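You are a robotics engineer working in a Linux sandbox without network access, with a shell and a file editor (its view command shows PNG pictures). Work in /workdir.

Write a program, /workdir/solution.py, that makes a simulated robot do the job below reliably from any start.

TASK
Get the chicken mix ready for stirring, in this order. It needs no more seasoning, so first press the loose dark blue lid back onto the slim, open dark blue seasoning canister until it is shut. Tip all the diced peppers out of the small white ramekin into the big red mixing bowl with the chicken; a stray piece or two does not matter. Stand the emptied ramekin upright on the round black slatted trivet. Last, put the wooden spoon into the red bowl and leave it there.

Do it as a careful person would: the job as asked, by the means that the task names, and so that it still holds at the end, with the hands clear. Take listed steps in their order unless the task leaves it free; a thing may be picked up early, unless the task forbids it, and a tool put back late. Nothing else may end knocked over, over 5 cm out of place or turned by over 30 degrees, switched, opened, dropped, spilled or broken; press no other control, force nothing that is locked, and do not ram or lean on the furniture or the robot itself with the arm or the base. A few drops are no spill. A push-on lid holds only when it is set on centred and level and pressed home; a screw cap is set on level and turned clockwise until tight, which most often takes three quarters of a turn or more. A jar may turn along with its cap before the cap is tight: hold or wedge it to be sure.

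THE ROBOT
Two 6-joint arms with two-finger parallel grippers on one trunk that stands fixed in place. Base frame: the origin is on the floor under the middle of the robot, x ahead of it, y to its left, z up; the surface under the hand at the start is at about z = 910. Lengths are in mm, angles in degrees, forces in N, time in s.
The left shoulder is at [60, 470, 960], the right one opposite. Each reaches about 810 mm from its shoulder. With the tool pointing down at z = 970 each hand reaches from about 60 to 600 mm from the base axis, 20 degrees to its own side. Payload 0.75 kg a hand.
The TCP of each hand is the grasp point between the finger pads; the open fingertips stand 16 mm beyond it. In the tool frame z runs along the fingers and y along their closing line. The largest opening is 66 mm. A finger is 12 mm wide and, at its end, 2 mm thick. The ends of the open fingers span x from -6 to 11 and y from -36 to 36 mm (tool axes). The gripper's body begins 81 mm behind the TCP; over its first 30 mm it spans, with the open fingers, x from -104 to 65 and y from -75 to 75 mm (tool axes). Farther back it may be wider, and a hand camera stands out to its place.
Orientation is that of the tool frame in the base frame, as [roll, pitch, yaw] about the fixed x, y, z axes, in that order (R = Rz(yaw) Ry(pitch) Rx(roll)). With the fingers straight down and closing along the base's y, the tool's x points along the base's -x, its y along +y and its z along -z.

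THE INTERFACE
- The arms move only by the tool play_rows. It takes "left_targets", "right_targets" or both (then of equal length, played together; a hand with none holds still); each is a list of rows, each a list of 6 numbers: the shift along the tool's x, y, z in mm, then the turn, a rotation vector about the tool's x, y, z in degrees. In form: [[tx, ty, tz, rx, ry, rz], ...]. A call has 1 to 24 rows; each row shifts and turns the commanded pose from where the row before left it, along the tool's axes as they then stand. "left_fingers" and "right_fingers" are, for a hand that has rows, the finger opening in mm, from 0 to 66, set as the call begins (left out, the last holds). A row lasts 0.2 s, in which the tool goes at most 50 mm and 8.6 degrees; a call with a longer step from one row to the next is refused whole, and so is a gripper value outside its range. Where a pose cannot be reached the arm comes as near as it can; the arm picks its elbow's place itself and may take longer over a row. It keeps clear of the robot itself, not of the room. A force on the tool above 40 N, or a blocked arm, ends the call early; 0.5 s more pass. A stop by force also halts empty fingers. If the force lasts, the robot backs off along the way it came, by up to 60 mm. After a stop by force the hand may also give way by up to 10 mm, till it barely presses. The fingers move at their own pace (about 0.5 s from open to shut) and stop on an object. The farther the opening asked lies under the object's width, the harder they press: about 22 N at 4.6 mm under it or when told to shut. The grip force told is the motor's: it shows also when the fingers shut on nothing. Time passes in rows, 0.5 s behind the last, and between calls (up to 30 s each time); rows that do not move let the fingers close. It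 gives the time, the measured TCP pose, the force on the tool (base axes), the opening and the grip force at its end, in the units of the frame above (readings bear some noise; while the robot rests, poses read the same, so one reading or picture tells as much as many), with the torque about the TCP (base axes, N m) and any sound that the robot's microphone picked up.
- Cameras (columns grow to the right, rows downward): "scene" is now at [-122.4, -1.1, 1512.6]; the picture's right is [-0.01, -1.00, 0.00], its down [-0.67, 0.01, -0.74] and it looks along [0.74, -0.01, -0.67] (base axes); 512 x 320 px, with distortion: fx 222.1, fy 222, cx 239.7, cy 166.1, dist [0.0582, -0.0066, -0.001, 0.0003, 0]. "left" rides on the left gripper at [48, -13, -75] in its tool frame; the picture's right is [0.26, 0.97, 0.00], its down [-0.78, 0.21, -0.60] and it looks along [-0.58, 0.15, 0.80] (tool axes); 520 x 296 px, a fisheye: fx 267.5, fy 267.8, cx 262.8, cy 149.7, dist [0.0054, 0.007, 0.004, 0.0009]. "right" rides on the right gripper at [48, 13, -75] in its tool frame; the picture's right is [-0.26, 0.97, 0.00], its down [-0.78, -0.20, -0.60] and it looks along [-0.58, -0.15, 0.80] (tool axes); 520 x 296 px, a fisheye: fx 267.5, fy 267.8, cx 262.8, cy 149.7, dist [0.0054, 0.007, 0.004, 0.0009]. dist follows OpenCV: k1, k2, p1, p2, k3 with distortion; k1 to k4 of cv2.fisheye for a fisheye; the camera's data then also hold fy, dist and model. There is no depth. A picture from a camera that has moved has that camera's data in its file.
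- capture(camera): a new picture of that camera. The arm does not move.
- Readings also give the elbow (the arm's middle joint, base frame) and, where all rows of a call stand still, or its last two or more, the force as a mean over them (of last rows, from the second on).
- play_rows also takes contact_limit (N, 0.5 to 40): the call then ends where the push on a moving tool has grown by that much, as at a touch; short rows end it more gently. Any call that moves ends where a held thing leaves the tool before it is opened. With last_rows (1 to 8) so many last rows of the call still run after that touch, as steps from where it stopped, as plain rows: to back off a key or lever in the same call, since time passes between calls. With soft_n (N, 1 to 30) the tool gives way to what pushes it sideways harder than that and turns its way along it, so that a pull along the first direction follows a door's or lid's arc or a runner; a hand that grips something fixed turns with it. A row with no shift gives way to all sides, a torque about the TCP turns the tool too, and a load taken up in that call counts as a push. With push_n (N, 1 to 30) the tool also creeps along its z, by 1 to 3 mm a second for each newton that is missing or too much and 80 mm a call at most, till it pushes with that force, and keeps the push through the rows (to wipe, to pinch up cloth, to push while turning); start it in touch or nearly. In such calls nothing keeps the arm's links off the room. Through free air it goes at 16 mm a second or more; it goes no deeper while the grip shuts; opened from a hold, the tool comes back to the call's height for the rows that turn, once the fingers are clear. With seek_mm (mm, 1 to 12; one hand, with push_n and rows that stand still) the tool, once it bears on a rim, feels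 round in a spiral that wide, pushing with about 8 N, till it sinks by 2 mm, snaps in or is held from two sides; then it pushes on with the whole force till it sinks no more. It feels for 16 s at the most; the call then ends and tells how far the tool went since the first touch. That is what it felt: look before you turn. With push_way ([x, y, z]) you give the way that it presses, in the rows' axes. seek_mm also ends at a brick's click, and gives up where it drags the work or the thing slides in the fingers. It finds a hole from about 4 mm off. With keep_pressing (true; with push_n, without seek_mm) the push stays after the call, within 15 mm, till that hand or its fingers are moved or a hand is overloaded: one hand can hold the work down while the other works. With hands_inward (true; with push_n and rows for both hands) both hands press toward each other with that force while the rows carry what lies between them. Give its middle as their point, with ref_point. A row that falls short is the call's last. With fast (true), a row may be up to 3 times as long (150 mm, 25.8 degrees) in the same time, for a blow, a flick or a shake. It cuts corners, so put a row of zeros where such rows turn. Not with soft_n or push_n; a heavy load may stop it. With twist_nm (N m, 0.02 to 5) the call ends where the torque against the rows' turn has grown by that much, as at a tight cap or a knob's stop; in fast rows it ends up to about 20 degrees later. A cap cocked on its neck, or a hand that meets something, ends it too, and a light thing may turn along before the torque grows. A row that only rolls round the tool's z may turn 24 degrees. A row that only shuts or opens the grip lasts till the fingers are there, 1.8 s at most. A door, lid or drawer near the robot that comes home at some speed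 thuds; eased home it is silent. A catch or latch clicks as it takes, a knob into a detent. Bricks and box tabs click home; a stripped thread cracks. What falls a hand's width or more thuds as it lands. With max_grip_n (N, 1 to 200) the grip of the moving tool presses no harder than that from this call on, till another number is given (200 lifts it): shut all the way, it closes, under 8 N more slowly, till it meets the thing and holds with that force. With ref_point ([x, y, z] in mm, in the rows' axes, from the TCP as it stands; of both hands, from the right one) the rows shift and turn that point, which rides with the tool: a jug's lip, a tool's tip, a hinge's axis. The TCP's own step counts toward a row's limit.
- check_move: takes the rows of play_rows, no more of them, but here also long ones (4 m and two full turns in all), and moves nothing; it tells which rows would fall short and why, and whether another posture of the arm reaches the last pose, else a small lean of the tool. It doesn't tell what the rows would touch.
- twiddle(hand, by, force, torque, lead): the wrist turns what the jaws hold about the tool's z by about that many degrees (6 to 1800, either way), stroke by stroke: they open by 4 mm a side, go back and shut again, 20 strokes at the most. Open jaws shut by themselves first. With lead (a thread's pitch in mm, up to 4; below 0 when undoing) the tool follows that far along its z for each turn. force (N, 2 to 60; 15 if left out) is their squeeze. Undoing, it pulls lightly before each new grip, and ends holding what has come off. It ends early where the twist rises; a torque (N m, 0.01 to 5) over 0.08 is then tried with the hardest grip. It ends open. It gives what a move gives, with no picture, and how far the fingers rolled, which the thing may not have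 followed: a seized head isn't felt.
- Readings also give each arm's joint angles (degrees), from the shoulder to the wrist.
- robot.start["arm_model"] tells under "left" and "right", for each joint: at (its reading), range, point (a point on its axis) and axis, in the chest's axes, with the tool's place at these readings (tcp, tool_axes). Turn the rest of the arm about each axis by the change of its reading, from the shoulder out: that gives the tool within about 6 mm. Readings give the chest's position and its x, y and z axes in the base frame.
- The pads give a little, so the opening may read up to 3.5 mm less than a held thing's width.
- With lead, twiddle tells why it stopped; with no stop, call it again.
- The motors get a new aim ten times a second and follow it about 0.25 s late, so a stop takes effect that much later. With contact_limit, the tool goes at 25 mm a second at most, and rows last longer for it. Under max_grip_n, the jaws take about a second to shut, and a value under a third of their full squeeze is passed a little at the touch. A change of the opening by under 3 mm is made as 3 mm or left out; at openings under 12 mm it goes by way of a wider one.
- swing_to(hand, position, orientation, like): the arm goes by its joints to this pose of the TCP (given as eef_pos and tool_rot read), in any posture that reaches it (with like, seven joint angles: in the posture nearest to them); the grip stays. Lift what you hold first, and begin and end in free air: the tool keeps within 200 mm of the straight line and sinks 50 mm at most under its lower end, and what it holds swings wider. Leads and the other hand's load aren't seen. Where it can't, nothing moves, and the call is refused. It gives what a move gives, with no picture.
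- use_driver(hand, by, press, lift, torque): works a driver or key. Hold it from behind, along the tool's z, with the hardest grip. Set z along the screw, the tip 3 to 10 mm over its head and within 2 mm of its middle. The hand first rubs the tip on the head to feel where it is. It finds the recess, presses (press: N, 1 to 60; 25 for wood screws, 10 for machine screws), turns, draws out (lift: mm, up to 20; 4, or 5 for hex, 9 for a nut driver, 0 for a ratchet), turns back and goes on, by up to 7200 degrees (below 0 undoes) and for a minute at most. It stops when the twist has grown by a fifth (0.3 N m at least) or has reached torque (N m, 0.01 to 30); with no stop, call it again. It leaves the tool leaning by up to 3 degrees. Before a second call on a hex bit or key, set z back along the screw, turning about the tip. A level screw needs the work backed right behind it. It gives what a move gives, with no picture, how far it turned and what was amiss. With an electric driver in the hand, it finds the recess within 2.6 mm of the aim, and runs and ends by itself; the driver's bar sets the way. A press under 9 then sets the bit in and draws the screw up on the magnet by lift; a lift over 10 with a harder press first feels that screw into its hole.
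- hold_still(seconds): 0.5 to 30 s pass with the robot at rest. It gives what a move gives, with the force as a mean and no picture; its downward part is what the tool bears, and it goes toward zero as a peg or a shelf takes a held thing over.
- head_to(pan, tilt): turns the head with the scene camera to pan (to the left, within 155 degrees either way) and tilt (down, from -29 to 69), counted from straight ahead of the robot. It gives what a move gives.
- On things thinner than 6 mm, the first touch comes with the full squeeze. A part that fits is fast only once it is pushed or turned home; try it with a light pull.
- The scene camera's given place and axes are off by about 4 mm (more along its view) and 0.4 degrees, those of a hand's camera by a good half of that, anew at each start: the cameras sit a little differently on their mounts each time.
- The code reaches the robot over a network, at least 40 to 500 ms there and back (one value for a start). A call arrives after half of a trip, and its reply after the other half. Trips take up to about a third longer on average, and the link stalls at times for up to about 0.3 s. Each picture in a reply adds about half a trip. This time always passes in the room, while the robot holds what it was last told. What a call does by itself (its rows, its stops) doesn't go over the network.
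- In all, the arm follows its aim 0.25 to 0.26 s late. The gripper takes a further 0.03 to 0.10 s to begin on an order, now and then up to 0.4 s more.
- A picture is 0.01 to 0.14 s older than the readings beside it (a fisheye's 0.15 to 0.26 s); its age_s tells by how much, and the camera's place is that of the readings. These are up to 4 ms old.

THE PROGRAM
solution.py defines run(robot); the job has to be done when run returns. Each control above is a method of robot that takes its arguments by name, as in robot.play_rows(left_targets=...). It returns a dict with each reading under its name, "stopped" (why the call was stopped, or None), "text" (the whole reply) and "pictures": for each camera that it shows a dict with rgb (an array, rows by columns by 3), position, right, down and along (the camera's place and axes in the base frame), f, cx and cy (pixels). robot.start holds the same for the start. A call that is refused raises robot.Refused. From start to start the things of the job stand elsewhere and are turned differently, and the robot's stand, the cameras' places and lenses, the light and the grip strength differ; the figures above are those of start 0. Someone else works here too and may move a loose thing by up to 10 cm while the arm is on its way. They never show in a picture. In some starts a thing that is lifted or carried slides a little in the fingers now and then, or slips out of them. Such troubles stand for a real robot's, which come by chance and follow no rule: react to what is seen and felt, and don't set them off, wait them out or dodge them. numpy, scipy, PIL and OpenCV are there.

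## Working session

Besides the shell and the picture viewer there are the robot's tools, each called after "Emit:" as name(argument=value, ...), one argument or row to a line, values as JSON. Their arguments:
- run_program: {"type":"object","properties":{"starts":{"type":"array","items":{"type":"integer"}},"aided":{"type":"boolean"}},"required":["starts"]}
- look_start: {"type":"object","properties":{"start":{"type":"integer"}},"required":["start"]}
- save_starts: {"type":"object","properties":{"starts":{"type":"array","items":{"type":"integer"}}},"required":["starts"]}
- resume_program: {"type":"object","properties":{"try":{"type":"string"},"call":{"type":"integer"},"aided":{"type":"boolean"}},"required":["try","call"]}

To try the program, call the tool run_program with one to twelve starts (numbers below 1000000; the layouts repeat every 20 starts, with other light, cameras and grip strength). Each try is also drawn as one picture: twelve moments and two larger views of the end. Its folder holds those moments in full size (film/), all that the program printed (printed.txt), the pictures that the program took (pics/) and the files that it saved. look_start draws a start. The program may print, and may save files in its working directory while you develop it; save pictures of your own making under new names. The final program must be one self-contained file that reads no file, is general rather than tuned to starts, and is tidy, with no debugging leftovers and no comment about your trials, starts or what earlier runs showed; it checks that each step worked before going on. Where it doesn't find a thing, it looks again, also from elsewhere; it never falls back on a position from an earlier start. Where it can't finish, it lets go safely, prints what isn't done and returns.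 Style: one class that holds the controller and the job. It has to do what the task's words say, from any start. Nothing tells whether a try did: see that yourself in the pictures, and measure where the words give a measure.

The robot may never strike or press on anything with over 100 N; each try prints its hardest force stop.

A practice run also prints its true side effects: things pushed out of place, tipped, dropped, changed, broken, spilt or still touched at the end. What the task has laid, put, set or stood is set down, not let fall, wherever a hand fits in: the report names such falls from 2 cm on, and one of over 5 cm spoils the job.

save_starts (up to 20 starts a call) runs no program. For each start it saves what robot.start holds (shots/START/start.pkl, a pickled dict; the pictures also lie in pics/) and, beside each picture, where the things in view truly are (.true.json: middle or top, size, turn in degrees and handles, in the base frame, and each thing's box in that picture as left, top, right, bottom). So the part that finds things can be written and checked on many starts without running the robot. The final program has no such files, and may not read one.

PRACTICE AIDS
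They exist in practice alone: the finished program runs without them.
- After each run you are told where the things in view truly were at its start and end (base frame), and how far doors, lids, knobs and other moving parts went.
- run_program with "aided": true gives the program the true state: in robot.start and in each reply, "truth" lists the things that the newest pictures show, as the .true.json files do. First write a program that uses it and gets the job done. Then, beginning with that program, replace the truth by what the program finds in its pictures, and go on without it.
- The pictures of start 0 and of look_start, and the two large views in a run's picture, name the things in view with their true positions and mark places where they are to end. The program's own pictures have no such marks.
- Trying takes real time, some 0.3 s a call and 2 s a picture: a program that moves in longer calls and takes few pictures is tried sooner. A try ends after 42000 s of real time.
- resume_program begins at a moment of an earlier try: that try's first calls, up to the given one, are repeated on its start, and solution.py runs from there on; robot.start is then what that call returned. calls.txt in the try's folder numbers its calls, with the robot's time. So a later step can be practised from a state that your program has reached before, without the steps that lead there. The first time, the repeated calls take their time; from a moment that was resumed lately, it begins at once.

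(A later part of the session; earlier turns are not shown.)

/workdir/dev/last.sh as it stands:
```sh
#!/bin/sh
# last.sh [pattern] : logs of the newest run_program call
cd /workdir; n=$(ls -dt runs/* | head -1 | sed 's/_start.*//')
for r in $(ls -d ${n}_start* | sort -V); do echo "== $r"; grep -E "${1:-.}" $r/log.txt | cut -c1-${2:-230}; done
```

Emit:
run_program(
  starts=[0,1,2,8,15,16],
  aided=true,
)

```text
start 0: the program ran to its end; ended at 372 s after 231 calls; force stops 1, the hardest at 40 N; side effects: none; picture: runs/052_start0/film.png
truly, at the start (base frame, mm): seasoning canister middle [400.0, -280.0, 965.0], turned -90.0 degrees; ramekin middle [360.0, 190.0, 939.0], turned -90.0 degrees; mixing bowl middle [400.0, -50.0, 966.0], turned -90.0 degrees; trivet middle [340.0, 360.0, 919.0], turned -90.0 degrees; wooden spoon middle [537.0, -345.0, 922.0], turned -89.0 degrees; canister lid middle [340.0, -380.0, 914.0], turned -90.0 degrees; spoon rest middle [537.0, -335.0, 917.0], turned -89.0 degrees; top worktop unit drawer middle [458.0, 370.0, 780.0], slid to 0.0 (shut 0.0, open 475.0)
truly, at the end (base frame, mm): seasoning canister middle [407.0, -282.0, 965.0], turned -90.0 degrees; ramekin middle [325.0, 357.0, 957.0], turned -126.0 degrees; mixing bowl middle [400.0, -50.0, 966.0], turned -90.0 degrees; trivet middle [340.0, 360.0, 919.0], turned -90.0 degrees; wooden spoon middle [397.0, 25.0, 1008.0], turned -92.0 degrees; canister lid middle [407.0, -282.0, 1018.0], turned -87.0 degrees; spoon rest middle [538.0, -335.0, 917.0], turned -89.0 degrees; top worktop unit drawer middle [458.0, 370.0, 780.0], slid to 0.0 (shut 0.0, open 475.0); chip bowl middle [580.0, -750.0, 953.0], turned -90.0 degrees
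truly, parts that move: top worktop unit drawer slides from 0 (shut) to 475 (open) mm: 0 at the start, 0 to 0 on the way, 0 at the end; right pan cupboard door turns from 0 (shut) to 108 (open) degrees: 0 at the start, 0 to 0 on the way, 0 at the end; left pan cupboard door turns from 0 (shut) to 108 (open) degrees: 0 at the start, 0 to 0 on the way, 0 at the end; second worktop unit drawer slides from 0 (shut) to 475 (open) mm: 0 at the start, 0 to 0 on the way, 0 at the end
could not put the spoon into the bowl: stopped in row 2 (right hand): the force on the tool passed its limit at 40 N (the readings are from after the stop); the commanded pose is now the measured one
could not put the spoon into the bowl: stopped in row 5 (right hand): the held thing left the tool; the commanded pose is now the measured one
done

start 1: the program ran to its end; ended at 376 s after 221 calls; force stops 1, the hardest at 40 N; side effects: none; picture: runs/052_start1/film.png
truly, at the start (base frame, mm): seasoning canister middle [400.0, -280.0, 965.0], turned -90.0 degrees; ramekin middle [360.0, 190.0, 939.0], turned -90.0 degrees; mixing bowl middle [400.0, -50.0, 966.0], turned -90.0 degrees; trivet middle [340.0, 360.0, 919.0], turned -90.0 degrees; wooden spoon middle [537.0, -345.0, 922.0], turned -89.0 degrees; canister lid middle [340.0, -380.0, 914.0], turned -90.0 degrees; spoon rest middle [537.0, -335.0, 917.0], turned -89.0 degrees; top worktop unit drawer middle [458.0, 370.0, 780.0], slid to 0.0 (shut 0.0, open 475.0); chip bowl middle [580.0, -750.0, 953.0], turned -90.0 degrees
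truly, at the end (base frame, mm): seasoning canister middle [397.0, -281.0, 965.0], turned -86.0 degrees; ramekin middle [335.0, 360.0, 957.0], turned -134.0 degrees; mixing bowl middle [400.0, -50.0, 966.0], turned -90.0 degrees; trivet middle [340.0, 360.0, 919.0], turned -90.0 degrees; wooden spoon middle [404.0, 0.0, 998.0], turned -80.0 degrees; canister lid middle [397.0, -281.0, 1018.0], turned -77.0 degrees; spoon rest middle [538.0, -335.0, 917.0], turned -89.0 degrees; top worktop unit drawer middle [458.0, 370.0, 780.0], slid to 0.0 (shut 0.0, open 475.0)
truly, parts that move: top worktop unit drawer slides from 0 (shut) to 475 (open) mm: 0 at the start, 0 to 0 on the way, 0 at the end; right pan cupboard door turns from 0 (shut) to 108 (open) degrees: 0 at the start, 0 to 0 on the way, 0 at the end; left pan cupboard door turns from 0 (shut) to 108 (open) degrees: 0 at the start, 0 to 0 on the way, 0 at the end; second worktop unit drawer slides from 0 (shut) to 475 (open) mm: 0 at the start, 0 to 0 on the way, 0 at the end
could not shut the canister: stopped in row 3 (right hand): the force on the tool passed its limit at 40 N (the readings are from after the stop); the commanded pose is now the measured one
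done

start 2: the program ran to its end; ended at 264 s after 171 calls; force stops 0; side effects: none; picture: runs/052_start2/film.png
truly, at the start (base frame, mm): seasoning canister middle [400.0, -180.0, 965.0], turned -90.0 degrees; ramekin middle [360.0, 290.0, 939.0], turned -90.0 degrees; mixing bowl middle [400.0, 50.0, 966.0], turned -90.0 degrees; trivet middle [340.0, 460.0, 919.0], turned -90.0 degrees; wooden spoon middle [537.0, -245.0, 922.0], turned -89.0 degrees; canister lid middle [340.0, -280.0, 914.0], turned -90.0 degrees; chip bowl middle [580.0, -650.0, 953.0], turned -90.0 degrees; top worktop unit drawer middle [458.0, 470.0, 780.0], slid to 0.0 (shut 0.0, open 475.0); spoon rest middle [537.0, -235.0, 917.0], turned -89.0 degrees
truly, at the end (base frame, mm): seasoning canister middle [402.0, -179.0, 965.0], turned -89.0 degrees; ramekin middle [356.0, 467.0, 957.0], turned -57.0 degrees; mixing bowl middle [400.0, 50.0, 966.0], turned -90.0 degrees; trivet middle [340.0, 460.0, 919.0], turned -90.0 degrees; wooden spoon middle [421.0, 134.0, 1014.0], turned -106.0 degrees; canister lid middle [402.0, -179.0, 1018.0], turned -146.0 degrees; chip bowl middle [580.0, -650.0, 953.0], turned -90.0 degrees; spoon rest middle [535.0, -234.0, 917.0], turned -90.0 degrees; top worktop unit drawer middle [458.0, 470.0, 780.0], slid to 0.0 (shut 0.0, open 475.0)
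truly, parts that move: top worktop unit drawer slides from 0 (shut) to 475 (open) mm: 0 at the start, 0 to 0 on the way, 0 at the end; right pan cupboard door turns from 0 (shut) to 108 (open) degrees: 0 at the start, 0 to 0 on the way, 0 at the end; second worktop unit drawer slides from 0 (shut) to 475 (open) mm: 0 at the start, 0 to 0 on the way, 0 at the end
done

start 8: the program ran to its end; ended at 82 s after 53 calls; force stops 0; side effects: none; picture: runs/052_start8/film.png
truly, at the start (base frame, mm): seasoning canister middle [400.0, -280.0, 965.0], turned -90.0 degrees; ramekin middle [360.0, 190.0, 939.0], turned -90.0 degrees; mixing bowl middle [400.0, -50.0, 966.0], turned -90.0 degrees; trivet middle [340.0, 360.0, 919.0], turned -90.0 degrees; wooden spoon middle [537.0, -345.0, 922.0], turned -89.0 degrees; canister lid middle [340.0, -380.0, 914.0], turned -90.0 degrees; spoon rest middle [537.0, -335.0, 917.0], turned -89.0 degrees; top worktop unit drawer middle [458.0, 370.0, 780.0], slid to 0.0 (shut 0.0, open 475.0)
truly, at the end (base frame, mm): seasoning canister middle [400.0, -280.0, 965.0], turned -90.0 degrees; ramekin middle [360.0, 190.0, 939.0], turned -90.0 degrees; mixing bowl middle [400.0, -50.0, 966.0], turned -90.0 degrees; trivet middle [340.0, 360.0, 919.0], turned -90.0 degrees; wooden spoon middle [537.0, -345.0, 922.0], turned -89.0 degrees; canister lid middle [342.0, -231.0, 914.0], turned -114.0 degrees; spoon rest middle [537.0, -335.0, 917.0], turned -89.0 degrees; top worktop unit drawer middle [458.0, 370.0, 780.0], slid to 0.0 (shut 0.0, open 475.0)
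truly, parts that move: top worktop unit drawer slides from 0 (shut) to 475 (open) mm: 0 at the start, 0 to 0 on the way, 0 at the end; right pan cupboard door turns from 0 (shut) to 108 (open) degrees: 0 at the start, 0 to 0 on the way, 0 at the end; left pan cupboard door turns from 0 (shut) to 108 (open) degrees: 0 at the start, 0 to 0 on the way, 0 at the end
could not shut the canister: the lid has slipped out
could not shut the canister: the right hand has no way to get there
could not shut the canister: the right hand has no way to get there
could not shut the canister: the right hand has no way to get there
not done: shut the canister; tip the peppers into the bowl; stand the ramekin on the trivet; put the spoon into the bowl

start 15: the program ran to its end; ended at 170 s after 115 calls; force stops 0; side effects: none; picture: runs/052_start15/film.png
truly, at the start (base frame, mm): seasoning canister middle [500.0, -180.0, 965.0], turned -90.0 degrees; ramekin middle [460.0, 290.0, 939.0], turned -90.0 degrees; mixing bowl middle [500.0, 50.0, 966.0], turned -90.0 degrees; trivet middle [440.0, 460.0, 919.0], turned -90.0 degrees; wooden spoon middle [637.0, -245.0, 922.0], turned -89.0 degrees; canister lid middle [440.0, -280.0, 914.0], turned -90.0 degrees
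truly, at the end (base frame, mm): seasoning canister middle [503.0, -180.0, 965.0], turned -91.0 degrees; ramekin middle [460.0, 290.0, 939.0], turned -90.0 degrees; mixing bowl middle [500.0, 50.0, 966.0], turned -90.0 degrees; trivet middle [440.0, 460.0, 919.0], turned -90.0 degrees; wooden spoon middle [637.0, -245.0, 922.0], turned -89.0 degrees; canister lid middle [503.0, -180.0, 1018.0], turned -79.0 degrees
truly, parts that move: right pan cupboard door turns from 0 (shut) to 108 (open) degrees: 0 at the start, 0 to 0 on the way, 0 at the end; top worktop unit drawer slides from 0 (shut) to 475 (open) mm: 0 at the start, 0 to 0 on the way, 0 at the end; second worktop unit drawer slides from 0 (shut) to 475 (open) mm: 0 at the start, 0 to 0 on the way, 0 at the end
could not tip the peppers into the bowl: the ramekin can't be made out
could not tip the peppers into the bowl: the ramekin can't be made out
could not tip the peppers into the bowl: the ramekin can't be made out
could not tip the peppers into the bowl: the ramekin can't be made out
not done: tip the peppers into the bowl; stand the ramekin on the trivet; put the spoon into the bowl

start 16: the program ran to its end; ended at 168 s after 124 calls; force stops 0; side effects: none; picture: runs/052_start16/film.png
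truly, at the start (base frame, mm): seasoning canister middle [450.0, -280.0, 965.0], turned -90.0 degrees; ramekin middle [410.0, 190.0, 939.0], turned -90.0 degrees; mixing bowl middle [450.0, -50.0, 966.0], turned -90.0 degrees; trivet middle [390.0, 360.0, 919.0], turned -90.0 degrees; wooden spoon middle [587.0, -345.0, 922.0], turned -89.0 degrees; canister lid middle [390.0, -380.0, 914.0], turned -90.0 degrees; spoon rest middle [587.0, -335.0, 917.0], turned -89.0 degrees; top worktop unit drawer middle [508.0, 370.0, 780.0], slid to 0.0 (shut 0.0, open 475.0)
truly, at the end (base frame, mm): seasoning canister middle [450.0, -280.0, 965.0], turned -90.0 degrees; ramekin middle [410.0, 190.0, 939.0], turned -90.0 degrees; mixing bowl middle [450.0, -50.0, 966.0], turned -90.0 degrees; trivet middle [390.0, 360.0, 919.0], turned -90.0 degrees; wooden spoon middle [587.0, -345.0, 922.0], turned -89.0 degrees; canister lid middle [278.0, -220.0, 914.0], turned -89.0 degrees; spoon rest middle [587.0, -335.0, 917.0], turned -89.0 degrees; top worktop unit drawer middle [508.0, 370.0, 780.0], slid to 0.0 (shut 0.0, open 475.0)
truly, parts that move: top worktop unit drawer slides from 0 (shut) to 475 (open) mm: 0 at the start, 0 to 0 on the way, 0 at the end; right pan cupboard door turns from 0 (shut) to 108 (open) degrees: 0 at the start, 0 to 0 on the way, 0 at the end; left pan cupboard door turns from 0 (shut) to 108 (open) degrees: 0 at the start, 0 to 0 on the way, 0 at the end
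could not shut the canister: the right hand has no way to get there
could not shut the canister: the right hand has no way to get there
could not shut the canister: the right hand has no way to get there
could not shut the canister: the right hand has no way to get there
not done: shut the canister; tip the peppers into the bowl; stand the ramekin on the trivet; put the spoon into the bowl
```

```bash
cd /workdir/dev; ./last.sh 'LID|bared|press|STOP|snap' 170 | sed 's/ w 0.0 g.*//; s/  */ /g'; for s in 8 16; do echo == $s; grep -v "travel\|^survey" ../runs/052_start$s/log.txt | sed 's/ yaw [-0-9.]*//g; s/\.0\([], ]\)/\1/g; s/  */ /g; s/off \[.*\] score/score/; s/canister \[.*//' | head -34 | tail -22| cut -c1-180; done
```

```text
== runs/052_start0
LID down v15 c53 err [-3. -1.7] match 0.67 score 0.97 lid-can -12,2,57 t10 high 351 can 400,-280
LID down v16 c70 err [-3.1 -1.9] match 0.99 score 0.86 lid-can 0,0,55 t0 high 180 can 407,-282
 bared -194 000000000000000000000
 bared 85 000000000000000000000
LID high None
 press 9 c86 t=140 pos [ 400.9 -285.4 1041. ] lead [-1. 2.4 -9.2] F [ 4.5 3.4 16.2]
 TEXT 87 ['heard: snap']
 press 15 c87 t=142 pos [ 400.5 -285.6 1040.4] lead [ -3.4 1.2 -15.6] F [10.2 6.9 25.5]
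 STOP 159 play_rows stopped in row 2 (right hand): the force on the tool passed its limit at 40 N (the reading
 STOP 183 play_rows stopped in row 5 (right hand): the held thing left the tool; the commanded pose is now the
== runs/052_start1
LID down v15 c56 err [ 3.8 -7.8] match 0.68 score 0.99 lid-can -13,2,57 t10 high 351 can 400,-280
LID down v16 c73 err [ 1.4 -7.3] match 0.98 score 0.82 lid-can 2,-1,57 t5 high 153 can 403,-283
 bared -194 aa9887765531000000000
 bared 86 6788999998899aaa99988
LID high 135.0
LID down v19 c95 err [ 2.4 -8.3] match 1.00 score 0.95 lid-can -2,1,57 t5 high 333 can 401,-282
 bared -194 000000000000000000000
 bared 85 000000000000000000000
LID high None
 press 9 c111 t=193 pos [ 400.2 -290.5 1042.2] lead [-9.6 7. -8.5] F [12.4 5.4 21.7]
 press 15 c112 t=195 pos [ 399. -291. 1042.2] lead [-11.2 6. -15.4] F [10.3 6.9 27.2]
 press 20 c113 t=197 pos [ 397.2 -292.1 1042.5] lead [-11.9 6. -21.2] F [ 7.8 3.5 29. ]
 STOP 114 play_rows stopped in row 3 (right hand): the force on the tool passed its limit at 40 N (the reading
LID down v24 c122 err [ 2.5 -7.9] match 1.00 score 1.00 lid-can -2,1,57 t5 high 333 can 400,-282
 bared -194 000000000000000000000
 bared 85 000000000000000000000
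LID high None
 TEXT 138 ['heard: snap']
 press 9 c138 t=235 pos [ 399.1 -289.6 1039.8] lead [-9.4 6.4 -6.1] F [ 9.1 5.8 16.1]
== runs/052_start2
LID down v15 c51 err [ 8.8 -2.6] match 0.60 score 0.98 lid-can -13,-1,57 t10 high 4 can 400,-180
LID down v16 c67 err [ 5.5 -4.3] match 0.67 score 0.83 lid-can 0,0,55 t0 high 180 can 402,-179
 bared -194 000000000000000000000
 bared 84 000000000000000000000
LID high None
 press 9 c81 t=128 pos [ 405.4 -185.3 1039.4] lead [-8.5 0.2 -8.2] F [ 5.4 3.6 14.5]
 TEXT 82 ['heard: snap']
 press 15 c82 t=130 pos [ 404.6 -185.6 1039.2] lead [-10. -1.3 -15.9] F [ 6.2 4.3 21.5]
== runs/052_start8
== runs/052_start15
LID down v16 c53 err [ 10.2 -11.1] match 0.63 score 0.92 lid-can -14,0,57 t10 high 0 can 500,-180
LID down v17 c68 err [ 8.1 -12.7] match 0.85 score 1.00 lid-can 0,0,55 t0 high 180 can 503,-180
 bared -195 000000000000000000000
 bared 84 000000000000000000000
LID high None
 press 9 c82 t=119 pos [ 509.2 -194.5 1040.6] lead [-11.7 10.5 -9.3] F [ 8.9 5.2 19. ]
 TEXT 83 ['heard: snap']
 press 15 c83 t=121 pos [ 507.8 -195.2 1039.9] lead [-12.4 9.9 -18.4] F [ 1.6 1.6 19. ]
== runs/052_start16
== 8
 sight v5 lid [ 259.8 -236.5 910.7] err [2.8 2.5 0.2] score 0.99 match 1.00/1
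 inside 18.1 true 16 [ 242.1 -234.7 910. ] score 0.85 match 1.00
 choose [ 109. 13. 129. -57. 96. -122.]
 sight v8 lid [ 236.2 -231.5 910.4] err [ 0.2 8.5 -0.1] score 0.54 match 0.99/1
 band 0.72515947
 upside down False
 sight v9 lid [ 236.3 -232.5 909.8] err [ 0.3 7.5 -0.7] score 0.52 match 1.00/1
 sight v10 lid [ 235.6 -231.9 909.8] err [-0.4 8.1 -0.7] score 0.00 match 0.96/1
 grip 0 c36 t=59 pos [ 196.9 -217.7 918.9] lead [ 0.2 -2.1 6.6] F [-2.7 10.8 -0.1] w 7.5 g 29.1 q [ 100 18 133 -64 88 -117]
 load v11 lid [-4.1 1.6 41.7] tilt [ 1.2 -2.4] at [ 281.2 -230. 965.3] w 6.1 g 28.6 match 0.74/10 | true lid [282, -240, 964] tilt 2 
 choose [ 93. 20. 134. -78. 98. -116.]
 load v11 lid [-4.1 1.6 41.7] tilt [ 0. -0.3] at [ 381.6 -272.3 1083.9] w 0.1 g 29.1 match 0.74/10 | true lid [360, -275, 1046] tilt 86 
PRINT could not shut the canister: the lid has slipped out
 grip 46 c40 t=68 pos [ 340.9 -269.3 1078.9] lead [-1.5 -4.1 9.6] F [ 4.2 8.9 -4.2] w 45.9 g 0 q [ 68 -12 144 -108 76 -137]
 inside 126.1 true 122 [ 350.1 -225.9 910. ] score 0.74 match 1.00
PRINT could not shut the canister: the right hand has no way to get there
 inside 126.1 true 122 [ 350.1 -225.9 910. ] score 0.75 match 1.00
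PRINT could not shut the canister: the right hand has no way to get there
 inside 126.1 true 122 [ 350.1 -225.9 910. ] score 0.75 match 1.00
PRINT could not shut the canister: the right hand has no way to get there
PRINT not done: shut the canister; tip the peppers into the bowl; stand the ramekin on the trivet; put the spoon into the bowl
END t=76 calls 53 lid [342, -231, 914] tilt 180 
== 16
 sight v8 lid [ 283.9 -225.3 909.6] err [-0.1 0.7 -0.9] score 0.52 match 1.00/2
 band 0.8000212
 upside down False
 sight v9 lid [ 284.8 -226.2 910.6] err [ 0.8 -0.2 0.1] score 0.61 match 1.00/1
 sight v10 lid [ 284.5 -226.2 910.5] err [ 0.5 -0.2 -0. ] score 0.00 match 1.00/1
 grip 0 c37 t=47 pos [ 245.9 -213. 920.4] lead [-9.9 11.2 -2.9] F [-3.2 9.6 0. ] w 7.6 g 33 q [ 91 18 133 -72 84 -119]
 load v11 lid [-4.8 -0.9 41.9] tilt [ 4.9 -2.4] at [ 330.9 -226.3 965. ] w 5.7 g 33 match 0.79/10 | true lid [330, -224, 960] tilt 6 
PRINT could not shut the canister: the right hand has no way to get there
 move miss [-0.6 1.4 5. ]
 grip 46 c44 t=59 pos [ 246. -213.2 920.5] lead [-9.6 11.7 -6.6] F [-1.5 5. 2.9] w 46.4 g 0 q [ 91 18 133 -73 84 -119]
 inside 15.7 true 14 [ 291.7 -228.5 910. ] score 0.85 match 1.00
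 choose [ 99. 12. 131. -65. 91. -124.]
 sight v15 lid [ 285.6 -225.5 908.1] err [ 1.6 -1.5 -2.4] score 0.51 match 1.00/1
 band 0.789366
 upside down False
 sight v16 lid [ 286. -226. 910.7] err [ 2. -2. 0.2] score 0.50 match 1.00/1
 sight v17 lid [ 285.8 -226.2 910.6] err [ 1.8 -2.2 0.1] score 0.00 match 0.98/1
 grip 0 c62 t=80 pos [ 246.9 -212.7 919.8] lead [-10.6 13.8 -0.5] F [-2.4 6.8 0.3] w 8 g 33.3 q [ 91 17 133 -72 84 -119]
 load v18 lid [-5.9 -1.2 40.6] tilt [ 2.7 -6.5] at [ 330.5 -227. 963.7] w 6.1 g 33.1 match 0.78/10 | true lid [329, -223, 962] tilt 2 
PRINT could not shut the canister: the right hand has no way to get there
 move miss [0.2 1.5 4.3]
 grip 46 c69 t=93 pos [ 247.6 -210.7 920.6] lead [-10.9 14. -6.4] F [-0.8 -2.9 4. ] w 45.6 g 0 q [ 90 17 132 -73 84 -119]
```

```bash
cd /workdir; ls; ls runs | tail -12; wc -l dev/p*.py; cat dev/mk.sh; cat dev/p0_head.py
```

```text
dev
pics
runs
shots
solution.py
start0
051_start16
051_start19
051_start5
051_start6
051_start8
051_start9
052_start0
052_start1
052_start15
052_start16
052_start2
052_start8
  106 dev/p0_head.py
  253 dev/p1_arm.py
  214 dev/p2_see.py
  570 dev/p3_job.py
    2 dev/p9_run.py
   11 dev/plot.py
 1156 total
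#!/bin/sh
# mk.sh [dbg [experiment]] : builds ../solution.py
cd /workdir/dev
if [ -z "$1" ]; then cat p0_head.py p1_arm.py p2_see.py p3_job.py p9_run.py > ../solution.py
else cat p0_head.py p1_arm.py p2_see.py p3_job.py dbg.py $2 > ../solution.py; fi
python3 -m py_compile ../solution.py && rm -rf ../__pycache__
"""Gets the chicken mix ready for stirring: lid on the canister, peppers into the bowl,
ramekin onto the trivet, spoon into the bowl. Lengths are in mm, angles in degrees."""
from itertools import product
from types import SimpleNamespace

import cv2
import numpy as np
from scipy.ndimage import gaussian_filter1d, map_coordinates
from scipy.spatial.transform import Rotation

X, Y, Z = np.eye(3)
WORKTOP = 910.0
STAND = 835.0  # the top of the robot's own stand, in front of the worktop
CLEAR_HEIGHT = 1120.0

# The arm: its reach from shoulder to wrist, and how far each joint stays behind its command,
# by friction and, for each 100 mm of leverage, by the arm's weight and the friction that this adds.
TOOL_LENGTH = 200.0
REACH = 580.0
FRICTION = np.array([0.18, 0.32, 0.40, 0.17, 0.20, 0.15])
SAG = np.array([0.0, 0.25, 0.13, 0.4, 0.3, 0.0])
LOADED_FRICTION = np.array([0.0, 0.16, 0.0, 0.0, 0.0, 0.0])
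OFFSET_SPREAD = np.array([2.0, 1.5, 1.5, 3.5, 2.0, 2.0])  # how far the joints may be from their readings
STIFFNESS = np.array([0.75, 4.6, 4.0, 0.18, 0.65, 0.18])  # N m for each degree

# The hand, in tool axes: the middle of the fingertips, their corners on the camera's side and the other, and its body.
TIP = np.array([2.6, 0.0, 18.2])
HEEL = np.array([7.3, 0.0, 18.2])
TOE = np.array([-2.1, 0.0, 18.2])
BODY = np.array([(x, y, z) for z in (-81, -111) for x, y in
                 [*product((-28, 28), (-75, -38, 38, 75)), *product((-104, -60, 0, 65), (-28, 28))]]
                + [*product((-35, 35), (-35, 35), (-150, -200)), *product((-20, 30), (-55, 55), (-45,))], float)
FINGERS = np.array([*product((5,), (-38, 38), (15, -15))], float)

# Radius and height of the round things.
SIZE = {"lid": (34.7, 7.0), "canister": (32.6, 110.0), "lidded canister": (34.7, 113.5),
        "ramekin": (49.0, 58.0), "bowl": (137.5, 112.0), "trivet": (90.0, 18.0)}


def turn(axis, degrees=1.0):
    return Rotation.from_rotvec(np.asarray(axis, float) * degrees, degrees=True).as_matrix()


def turn_between(a, b):
    """The rotation vector, in base axes, that takes orientation a to b."""
    return Rotation.from_matrix(b @ a.T).as_rotvec(degrees=True)


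def between(poses, step, swing):
    """The poses after the first, with more put in so that none is farther than a step and a swing from the last."""
    for (pos, rot), (to_pos, to_rot) in zip(poses, poses[1:]):
        spin = turn_between(rot, to_rot)
        count = int(max(1, np.ceil(np.linalg.norm(to_pos - pos) / step), np.ceil(np.linalg.norm(spin) / swing)))
        for part in np.arange(1, count + 1) / count:
            yield pos + part * (to_pos - pos), turn(spin, part) @ rot


def unit(v):
    return v / (np.linalg.norm(v, axis=-1, keepdims=True) + 1e-12)


def heading_of(v):
    return np.degrees(np.arctan2(v[1], v[0]))


def flat(heading):
    return turn(Z, heading)[:, 0]


def leaning(heading, lean=0.0, roll=0.0):
    """Fingers raised from straight down towards the heading; unrolled, the camera is behind and under them."""
    return turn(Z, heading) @ turn(Y, -lean) @ np.diag([-1.0, 1.0, -1.0]) @ turn(Z, roll)


def circle(radius, height, degrees):
    a = np.radians(degrees)
    return np.stack([radius * np.cos(a), radius * np.sin(a), height + 0 * a], 1)


def rings(height, *radii):
    return np.vstack([circle(r, height, np.arange(11.0 * k, 360, 22.5)) for k, r in enumerate(radii)])


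def ramp(value, low, high):
    return np.clip((value - low) / (high - low), 0.0, 1.0)


# How each thing looks: colours that are expected, or not, at points about its foot, and the least score
# that counts as found. Round things have x towards the camera; the spoon's handle runs from its head along -x.
HANDLE = np.outer(np.linspace(-55, -250, 16), X)
LABEL = np.array([*product((28,), (-16, 0, 16), range(10, 100, 12))], float)
FLANKS = np.array([*product((0,), (-48, -40, 40, 48), range(15, 90, 12))], float)
LOOKS = {
    "lid": (0.6, [("blue", rings(7, 15, 31)), ("not blue", rings(3, 39, 46)), ("not dark", rings(0, 48, 56))]),
    "canister": (0.3, [("wood", rings(110, 15, 29)), ("not wood", rings(110, 37, 43)), ("not blue", rings(110, 44)),
                       ("some blue", LABEL), ("not pale", LABEL), ("not red", LABEL), ("not blue", FLANKS)]),
    "lidded canister": (0.3, [("blue", rings(113, 15, 30)), ("not blue", circle(41, 113, np.arange(70, 291, 10))),
                              ("some blue", LABEL), ("not pale", LABEL), ("not red", LABEL), ("not blue", FLANKS)]),
    "ramekin": (0.2, [("pepper", rings(50, 18, 35)), ("some green", rings(48, 10, 20, 30)), ("not pepper", rings(58, 47, 54))]),
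    "bowl": (0.35, [("red", rings(112, 128, 134)), ("not red", rings(112, 142, 152))]),
    "trivet": (0.65, [("dark", rings(18, 30, 60, 85)), ("not dark", rings(14, 98, 108))]),
    "spoon": (0.2, [("wood", rings(15, 8, 19)), ("not wood", rings(15, 48, 58)), ("wood", rings(15, 20) * (1.8, 1, 1)),
                    ("wood", HANDLE + 10 * Z), ("not wood", np.vstack([HANDLE + (0, side, 10) for side in (-14, 14)]))]),
}
```

```bash
cd /workdir; cat dev/p1_arm.py
```

```text
class Cook:
    """Moves the arms, finds the things and does the job. A step that goes wrong raises RuntimeError."""

    def __init__(self, robot):
        self.robot = robot
        self.now = dict(robot.start)
        self.at, self.axes, self.surveyed, self.edge = {}, {}, {}, 0.0
        self.snapped = False
        self.arm = {hand: self.read_arm(hand) for hand in ("left", "right")}

    # ---------------------------------------------------------------- the arms

    def read_arm(self, hand):
        """An arm's geometry and state. 'aim' is its commanded pose; 'offsets' are how far its joints are from their readings."""
        model = self.robot.start["arm_model"][hand]
        chest = np.array(self.now["chest position"])
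        used = [j for j, (low, high) in enumerate(model["range"]) if high > low]
        points = np.array(model["point"])[used] + chest
        return SimpleNamespace(
            used=used, at=np.array(model["at"])[used], limits=np.array(model["range"])[used],
            points=points, axes=unit(np.array(model["axis"])[used]), shoulder=points[1],
            tcp=np.array(model["tcp"]) + chest, tool=Rotation.from_matrix(np.array(model["tool_axes"]).T).as_matrix(),
            home=self.reading(hand), aim=self.reading(hand), offsets=np.zeros(6), sightings=[], load=None,
            camera=self.find_camera(hand, self.robot.start["pictures"][hand]))

    def reading(self, hand):
        rot = Rotation.from_euler("xyz", self.now[hand + "_tool_rot"], degrees=True).as_matrix()
        return np.array(self.now[hand + "_eef_pos"], float), rot

    def joints(self, hand):
        """The true joint angles, worked out from the tool's reading, which is finer than their own."""
        arm = self.arm[hand]
        return self.inverse(hand, *self.reading(hand), np.array(self.now[hand + "_joint angles"])[arm.used]) + arm.offsets

    def pose(self, hand):
        return self.forward(hand, self.joints(hand))[:2]

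    def command(self, hand, q):
        """The pose that the robot reads, and is told, when its joints truly are at q."""
        return self.forward(hand, q - self.arm[hand].offsets)[:2]

    def calibrate(self, hand, point, normal, place, doubts):
        """Fits the joints' offsets anew, adding that a point and a normal, seen in tool axes, are at 'place' and upright."""
        arm = self.arm[hand]
        arm.sightings.append((self.joints(hand) - arm.offsets, point, normal, place, np.array(doubts)))
        for _ in range(4):
            rows, misses = [np.diag(1 / OFFSET_SPREAD)], [-arm.offsets / OFFSET_SPREAD]
            for q, point, normal, place, doubts in arm.sightings:
                pos, rot, jacobian = self.forward(hand, q + arm.offsets)
                slopes = np.vstack([jacobian[:3] + np.radians(np.cross(jacobian[3:].T, rot @ point)).T,
                                    np.cross(jacobian[3:].T, rot @ normal).T[:2]])
                miss = np.r_[place - pos - rot @ point, -np.degrees(rot @ normal)[:2]]
                trust = 1 / np.hypot(doubts, 0.4 * miss)
                rows.append(slopes * trust[:, None])
                misses.append(miss * trust)
            arm.offsets = arm.offsets + np.linalg.lstsq(np.vstack(rows), np.concatenate(misses), rcond=None)[0]

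    def forward(self, hand, q):
        """The tool's place, axes and Jacobian at these joint angles."""
        arm = self.arm[hand]
        steps = Rotation.from_rotvec(arm.axes * (q - arm.at)[:, None], degrees=True).as_matrix()
        rot, shift, axes, points = np.eye(3), np.zeros(3), [], []
        for step, axis, point in zip(steps, arm.axes, arm.points):
            axes.append(rot @ axis)
            points.append(rot @ point + shift)
            shift = shift + rot @ (point - step @ point)
            rot = rot @ step
        pos, axes = rot @ arm.tcp + shift, np.array(axes)
        return pos, rot @ arm.tool, np.vstack([np.radians(np.cross(axes, pos - points)).T, axes.T])

    def inverse(self, hand, pos, rot, q):
        """The joint angles for a pose that are reached by going on from q."""
        for _ in range(40):
            p, r, jacobian = self.forward(hand, q)
            miss = np.r_[pos - p, turn_between(r, rot)]
            step = np.linalg.solve(jacobian.T @ jacobian + 1e-4 * np.eye(6), jacobian.T @ miss)
            q = q + step * min(1.0, 15.0 / (np.abs(step).max() + 1e-9))
            if np.abs(step).max() < 2e-3:
                break
        return q

    def postures(self, hand, pos, rot):
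        """The joint angles for a pose, with the wrist bent one way and the other."""
        q = self.inverse(hand, pos, rot, np.array([heading_of(self.wrist(hand, pos, rot)), 0, 110, 0, 45, 0.0]))
        both = [q, q * (1, 1, 1, 1, -1, 1) + (0, 0, 0, 180, 0, 180)]
        return sorted(((q + 180) % 360 - 180 for q in both), key=lambda q: -q[4])

    def wrist(self, hand, pos, rot):
        return pos - TOOL_LENGTH * rot[:, 2] - self.arm[hand].shoulder

    def bearing(self, hand, pos):
        return heading_of(pos - self.arm[hand].shoulder)

    def clearance(self, pos, rot):
        """The least gap between the hand and the worktop or the things on it, but for the one the fingers are at."""
        points = pos + np.vstack([BODY, FINGERS]) @ rot.T
        least = (points[:, 2] - np.where(points[:, 0] > self.edge - 20, WORKTOP, STAND))[:len(BODY)].min()
        held = [arm.load.name for arm in self.arm.values() if arm.load]
        for name in {"canister", "ramekin", "bowl", "trivet"}.intersection(self.at).difference(held):
            radius, height = SIZE[name]
            outside, over = np.hypot(*(points - self.at[name]).T[:2]) - radius, points[:, 2] - WORKTOP - height
            gaps = np.maximum(outside, over)
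            if name == "bowl":
                gaps = np.maximum(gaps, np.minimum(-outside - 20, over + 30))
            at_work = np.hypot(*(pos - self.at[name])[:2]) < radius + 10
            least = min(least, gaps[:len(BODY) if at_work else None].min())
        return least

    def ways(self, hand, options, start=None):
        """Of the options (cost, choice, poses), those whose poses the arm can take in turn, the best first.

        Yields the choice and the joint angles at its first pose; with 'start' these follow on from those."""
        ranked = []
        for cost, choice, poses in options:
            spans = [np.linalg.norm(self.wrist(hand, *pose)) for pose in poses]
            if 170 < min(spans) and max(spans) < REACH + 20:
                gap = min(self.clearance(*pose) for pose in poses)
                strain = max(max(spans) - REACH + 10, 0) + max(220 - min(spans), 0) + 2 * max(20 - gap, 0)
                ranked += [(cost + strain, choice, poses)] * int(gap > 3)
        for _, choice, poses in sorted(ranked, key=lambda option: option[0]):
            approach = [self.above(hand, *poses[0])] if start is None else []
            for q in self.postures(hand, *poses[0]) if start is None else [start]:
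                if self.can_follow(hand, q, approach + poses):
                    yield choice, q

    def can_follow(self, hand, q, poses):
        """Whether the joints get through the poses from q, within their limits and with the wrist never straight."""
        low, high = (self.arm[hand].limits + (6, -6)).T
        bent = np.sign(q[4])
        for pose in between([self.forward(hand, q)[:2], *poses], 150.0, 25.0):
            q = self.inverse(hand, *pose, q)
            if not ((low < q).all() and (q < high).all() and q[4] * bent > 15):
                return False
        return True

    def choose(self, hand, options, start=None):
        for way in self.ways(hand, options, start):
            return way
        raise RuntimeError("the %s hand has no way to get there" % hand)

    # ---------------------------------------------------------------- moves

    def call(self, name, **args):
        try:
            reply = getattr(self.robot, name)(**args)
        except self.robot.Refused as refusal:
            raise RuntimeError("%s was refused: %s" % (name, refusal)) from refusal
        self.now.update(reply)
        self.snapped = self.snapped or "snap" in reply["text"]
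        return reply

    def play(self, hand, aims, fingers=None, rest=0, **options):
        """Leads the commanded pose through the aims."""
        arm = self.arm[hand]
        path = [arm.aim, *between([arm.aim, *aims], 48.0, 8.4)]
        rows = [np.r_[rot.T @ (to_pos - pos), rot.T @ turn_between(rot, to_rot)].tolist()
                for (pos, rot), (to_pos, to_rot) in zip(path, path[1:])] + [[0.0] * 6] * rest
        if fingers is not None:
            options[hand + "_fingers"] = float(fingers)
        for first in range(0, len(rows), 24):
            stopped = self.call("play_rows", **{hand + "_targets": rows[first:first + 24]}, **options)["stopped"]
            if stopped:
                arm.aim = self.reading(hand)
                raise RuntimeError(stopped)
        arm.aim = path[-1]

    def lag(self, hand, q):
        """How far each joint sags, and how far its command must lead it before it moves."""
        _, rot, jacobian = self.forward(hand, q)
        lever = (np.degrees(jacobian[2]) - 120 * np.cross(jacobian[3:].T, rot[:, 2])[:, 2]) / 100
        return SAG * lever, FRICTION + LOADED_FRICTION * np.abs(lever)

    def move(self, hand, *poses, step=30.0, swing=6.0, **options):
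        """Takes the tool through the poses in straight lines, with commands that make up for the joints' lag."""
        q, aims = self.joints(hand), []
        for pos, rot in between([self.pose(hand), *poses], step, swing):
            before, q = q, self.inverse(hand, pos, rot, q)
            sag, friction = self.lag(hand, q)
            aims.append(self.command(hand, q + sag + friction * np.clip((q - before) / 0.03, -1, 1)))
        self.play(hand, aims, **options)

    def settle(self, hand, pos, rot, within=0.8, tries=3, **options):
        """Moves to a pose, then nudges the joints that are still off until the tool is that near."""
        self.move(hand, (pos, rot), **options)
        arm, goal = self.arm[hand], self.inverse(hand, pos, rot, self.joints(hand))
        sag, friction = self.lag(hand, goal)
        lever = np.linalg.norm(self.forward(hand, goal)[2][:3], axis=0) + 0.8
        last = np.full(6, np.inf)
        for _ in range(tries):
            p, r = self.pose(hand)
            if np.linalg.norm(p - pos) < within and np.linalg.norm(turn_between(r, rot)) < 0.7:
                break
            q = self.joints(hand)
            lead = self.inverse(hand, *arm.aim, goal) + arm.offsets - q - sag
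            way = np.sign(goal - q)
            stuck = (np.abs(q - last) < 0.03) & (lead * way > 0)
            push = np.minimum(np.maximum(lead * way, 0.7 * friction) + 0.05 * stuck, friction + 0.6)
            lagging = np.abs(goal - q) * lever > 0.45 * within
            last = q
            self.play(hand, [self.command(hand, goal + sag + np.where(lagging, way * push, 0.5 * lead))])

    def press(self, hand, pos, rot, *forces):
        """With the tool touching at this pose, bends the joints so that it pushes straight down with each force in turn."""
        q = self.inverse(hand, pos, rot, self.joints(hand))
        sag, friction = self.lag(hand, q)
        bend = -np.degrees(self.forward(hand, q)[2][2]) / 1000 / STIFFNESS
        self.play(hand, [self.command(hand, q + sag + force * bend + friction * np.clip(50 * bend, -1, 1)) for force in forces])

    def lower(self, hand, pos, rot, doubt=8.0):
        """Goes down to about this pose until the hand, or what it holds, is borne; then takes the push off."""
        self.move(hand, (pos + (doubt + 4) * Z, rot), step=12)
        self.move(hand, (pos + doubt * Z, rot), step=2)
        pos, free = self.pose(hand)
        for down in np.arange(3.0, 2 * doubt + 6, 3.0):
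            self.move(hand, (pos - down * Z, free), step=2)
            if self.pose(hand)[0][2] > pos[2] - down + 3.5:
                break
        self.move(hand, self.pose(hand))

    def grip(self, hand, opening):
        self.play(hand, [], fingers=opening, rest=4)

    def above(self, hand, pos, rot, height=CLEAR_HEIGHT):
        """The pose raised to a height, and drawn in towards the shoulder if the arm is too short for that."""
        pos = np.array([pos[0], pos[1], max(pos[2], height)])
        wrist = self.wrist(hand, pos, rot)
        too_far = np.hypot(*wrist[:2]) - np.sqrt((REACH + 10) ** 2 - wrist[2] ** 2)
        return pos - max(too_far, 0.0) * unit(wrist * (1, 1, 0)), rot

    def rise(self, hand, height=CLEAR_HEIGHT, **options):
        pos, rot = self.pose(hand)
        self.move(hand, *(self.above(hand, pos, rot, z) for z in np.linspace(pos[2], height, 4)[1:]), **options)

    def travel(self, hand, pos, rot, q, fingers=None):
        """Takes the empty hand over everything to a pose, in the posture of the joint angles q."""
        arm = self.arm[hand]
        if self.pose(hand)[0][2] < CLEAR_HEIGHT - 15:
            self.rise(hand)
        q = self.inverse(hand, *self.above(hand, pos, rot), q)
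        high, like = self.command(hand, q), np.zeros(7)
        like[arm.used] = q - arm.offsets
        angles = Rotation.from_matrix(high[1]).as_euler("xyz", degrees=True)
        stopped = self.call("swing_to", hand=hand, position=high[0].tolist(), orientation=angles.tolist(), like=like.tolist())["stopped"]
        arm.aim = self.reading(hand) if stopped else high
        if stopped:
            raise RuntimeError(stopped)
        self.move(hand, (pos, rot), fingers=fingers)

    def park(self, hand):
        arm = self.arm[hand]
        if np.linalg.norm(self.pose(hand)[0] - arm.home[0]) > 30:
            self.travel(hand, *arm.home, arm.at, fingers=66)
```

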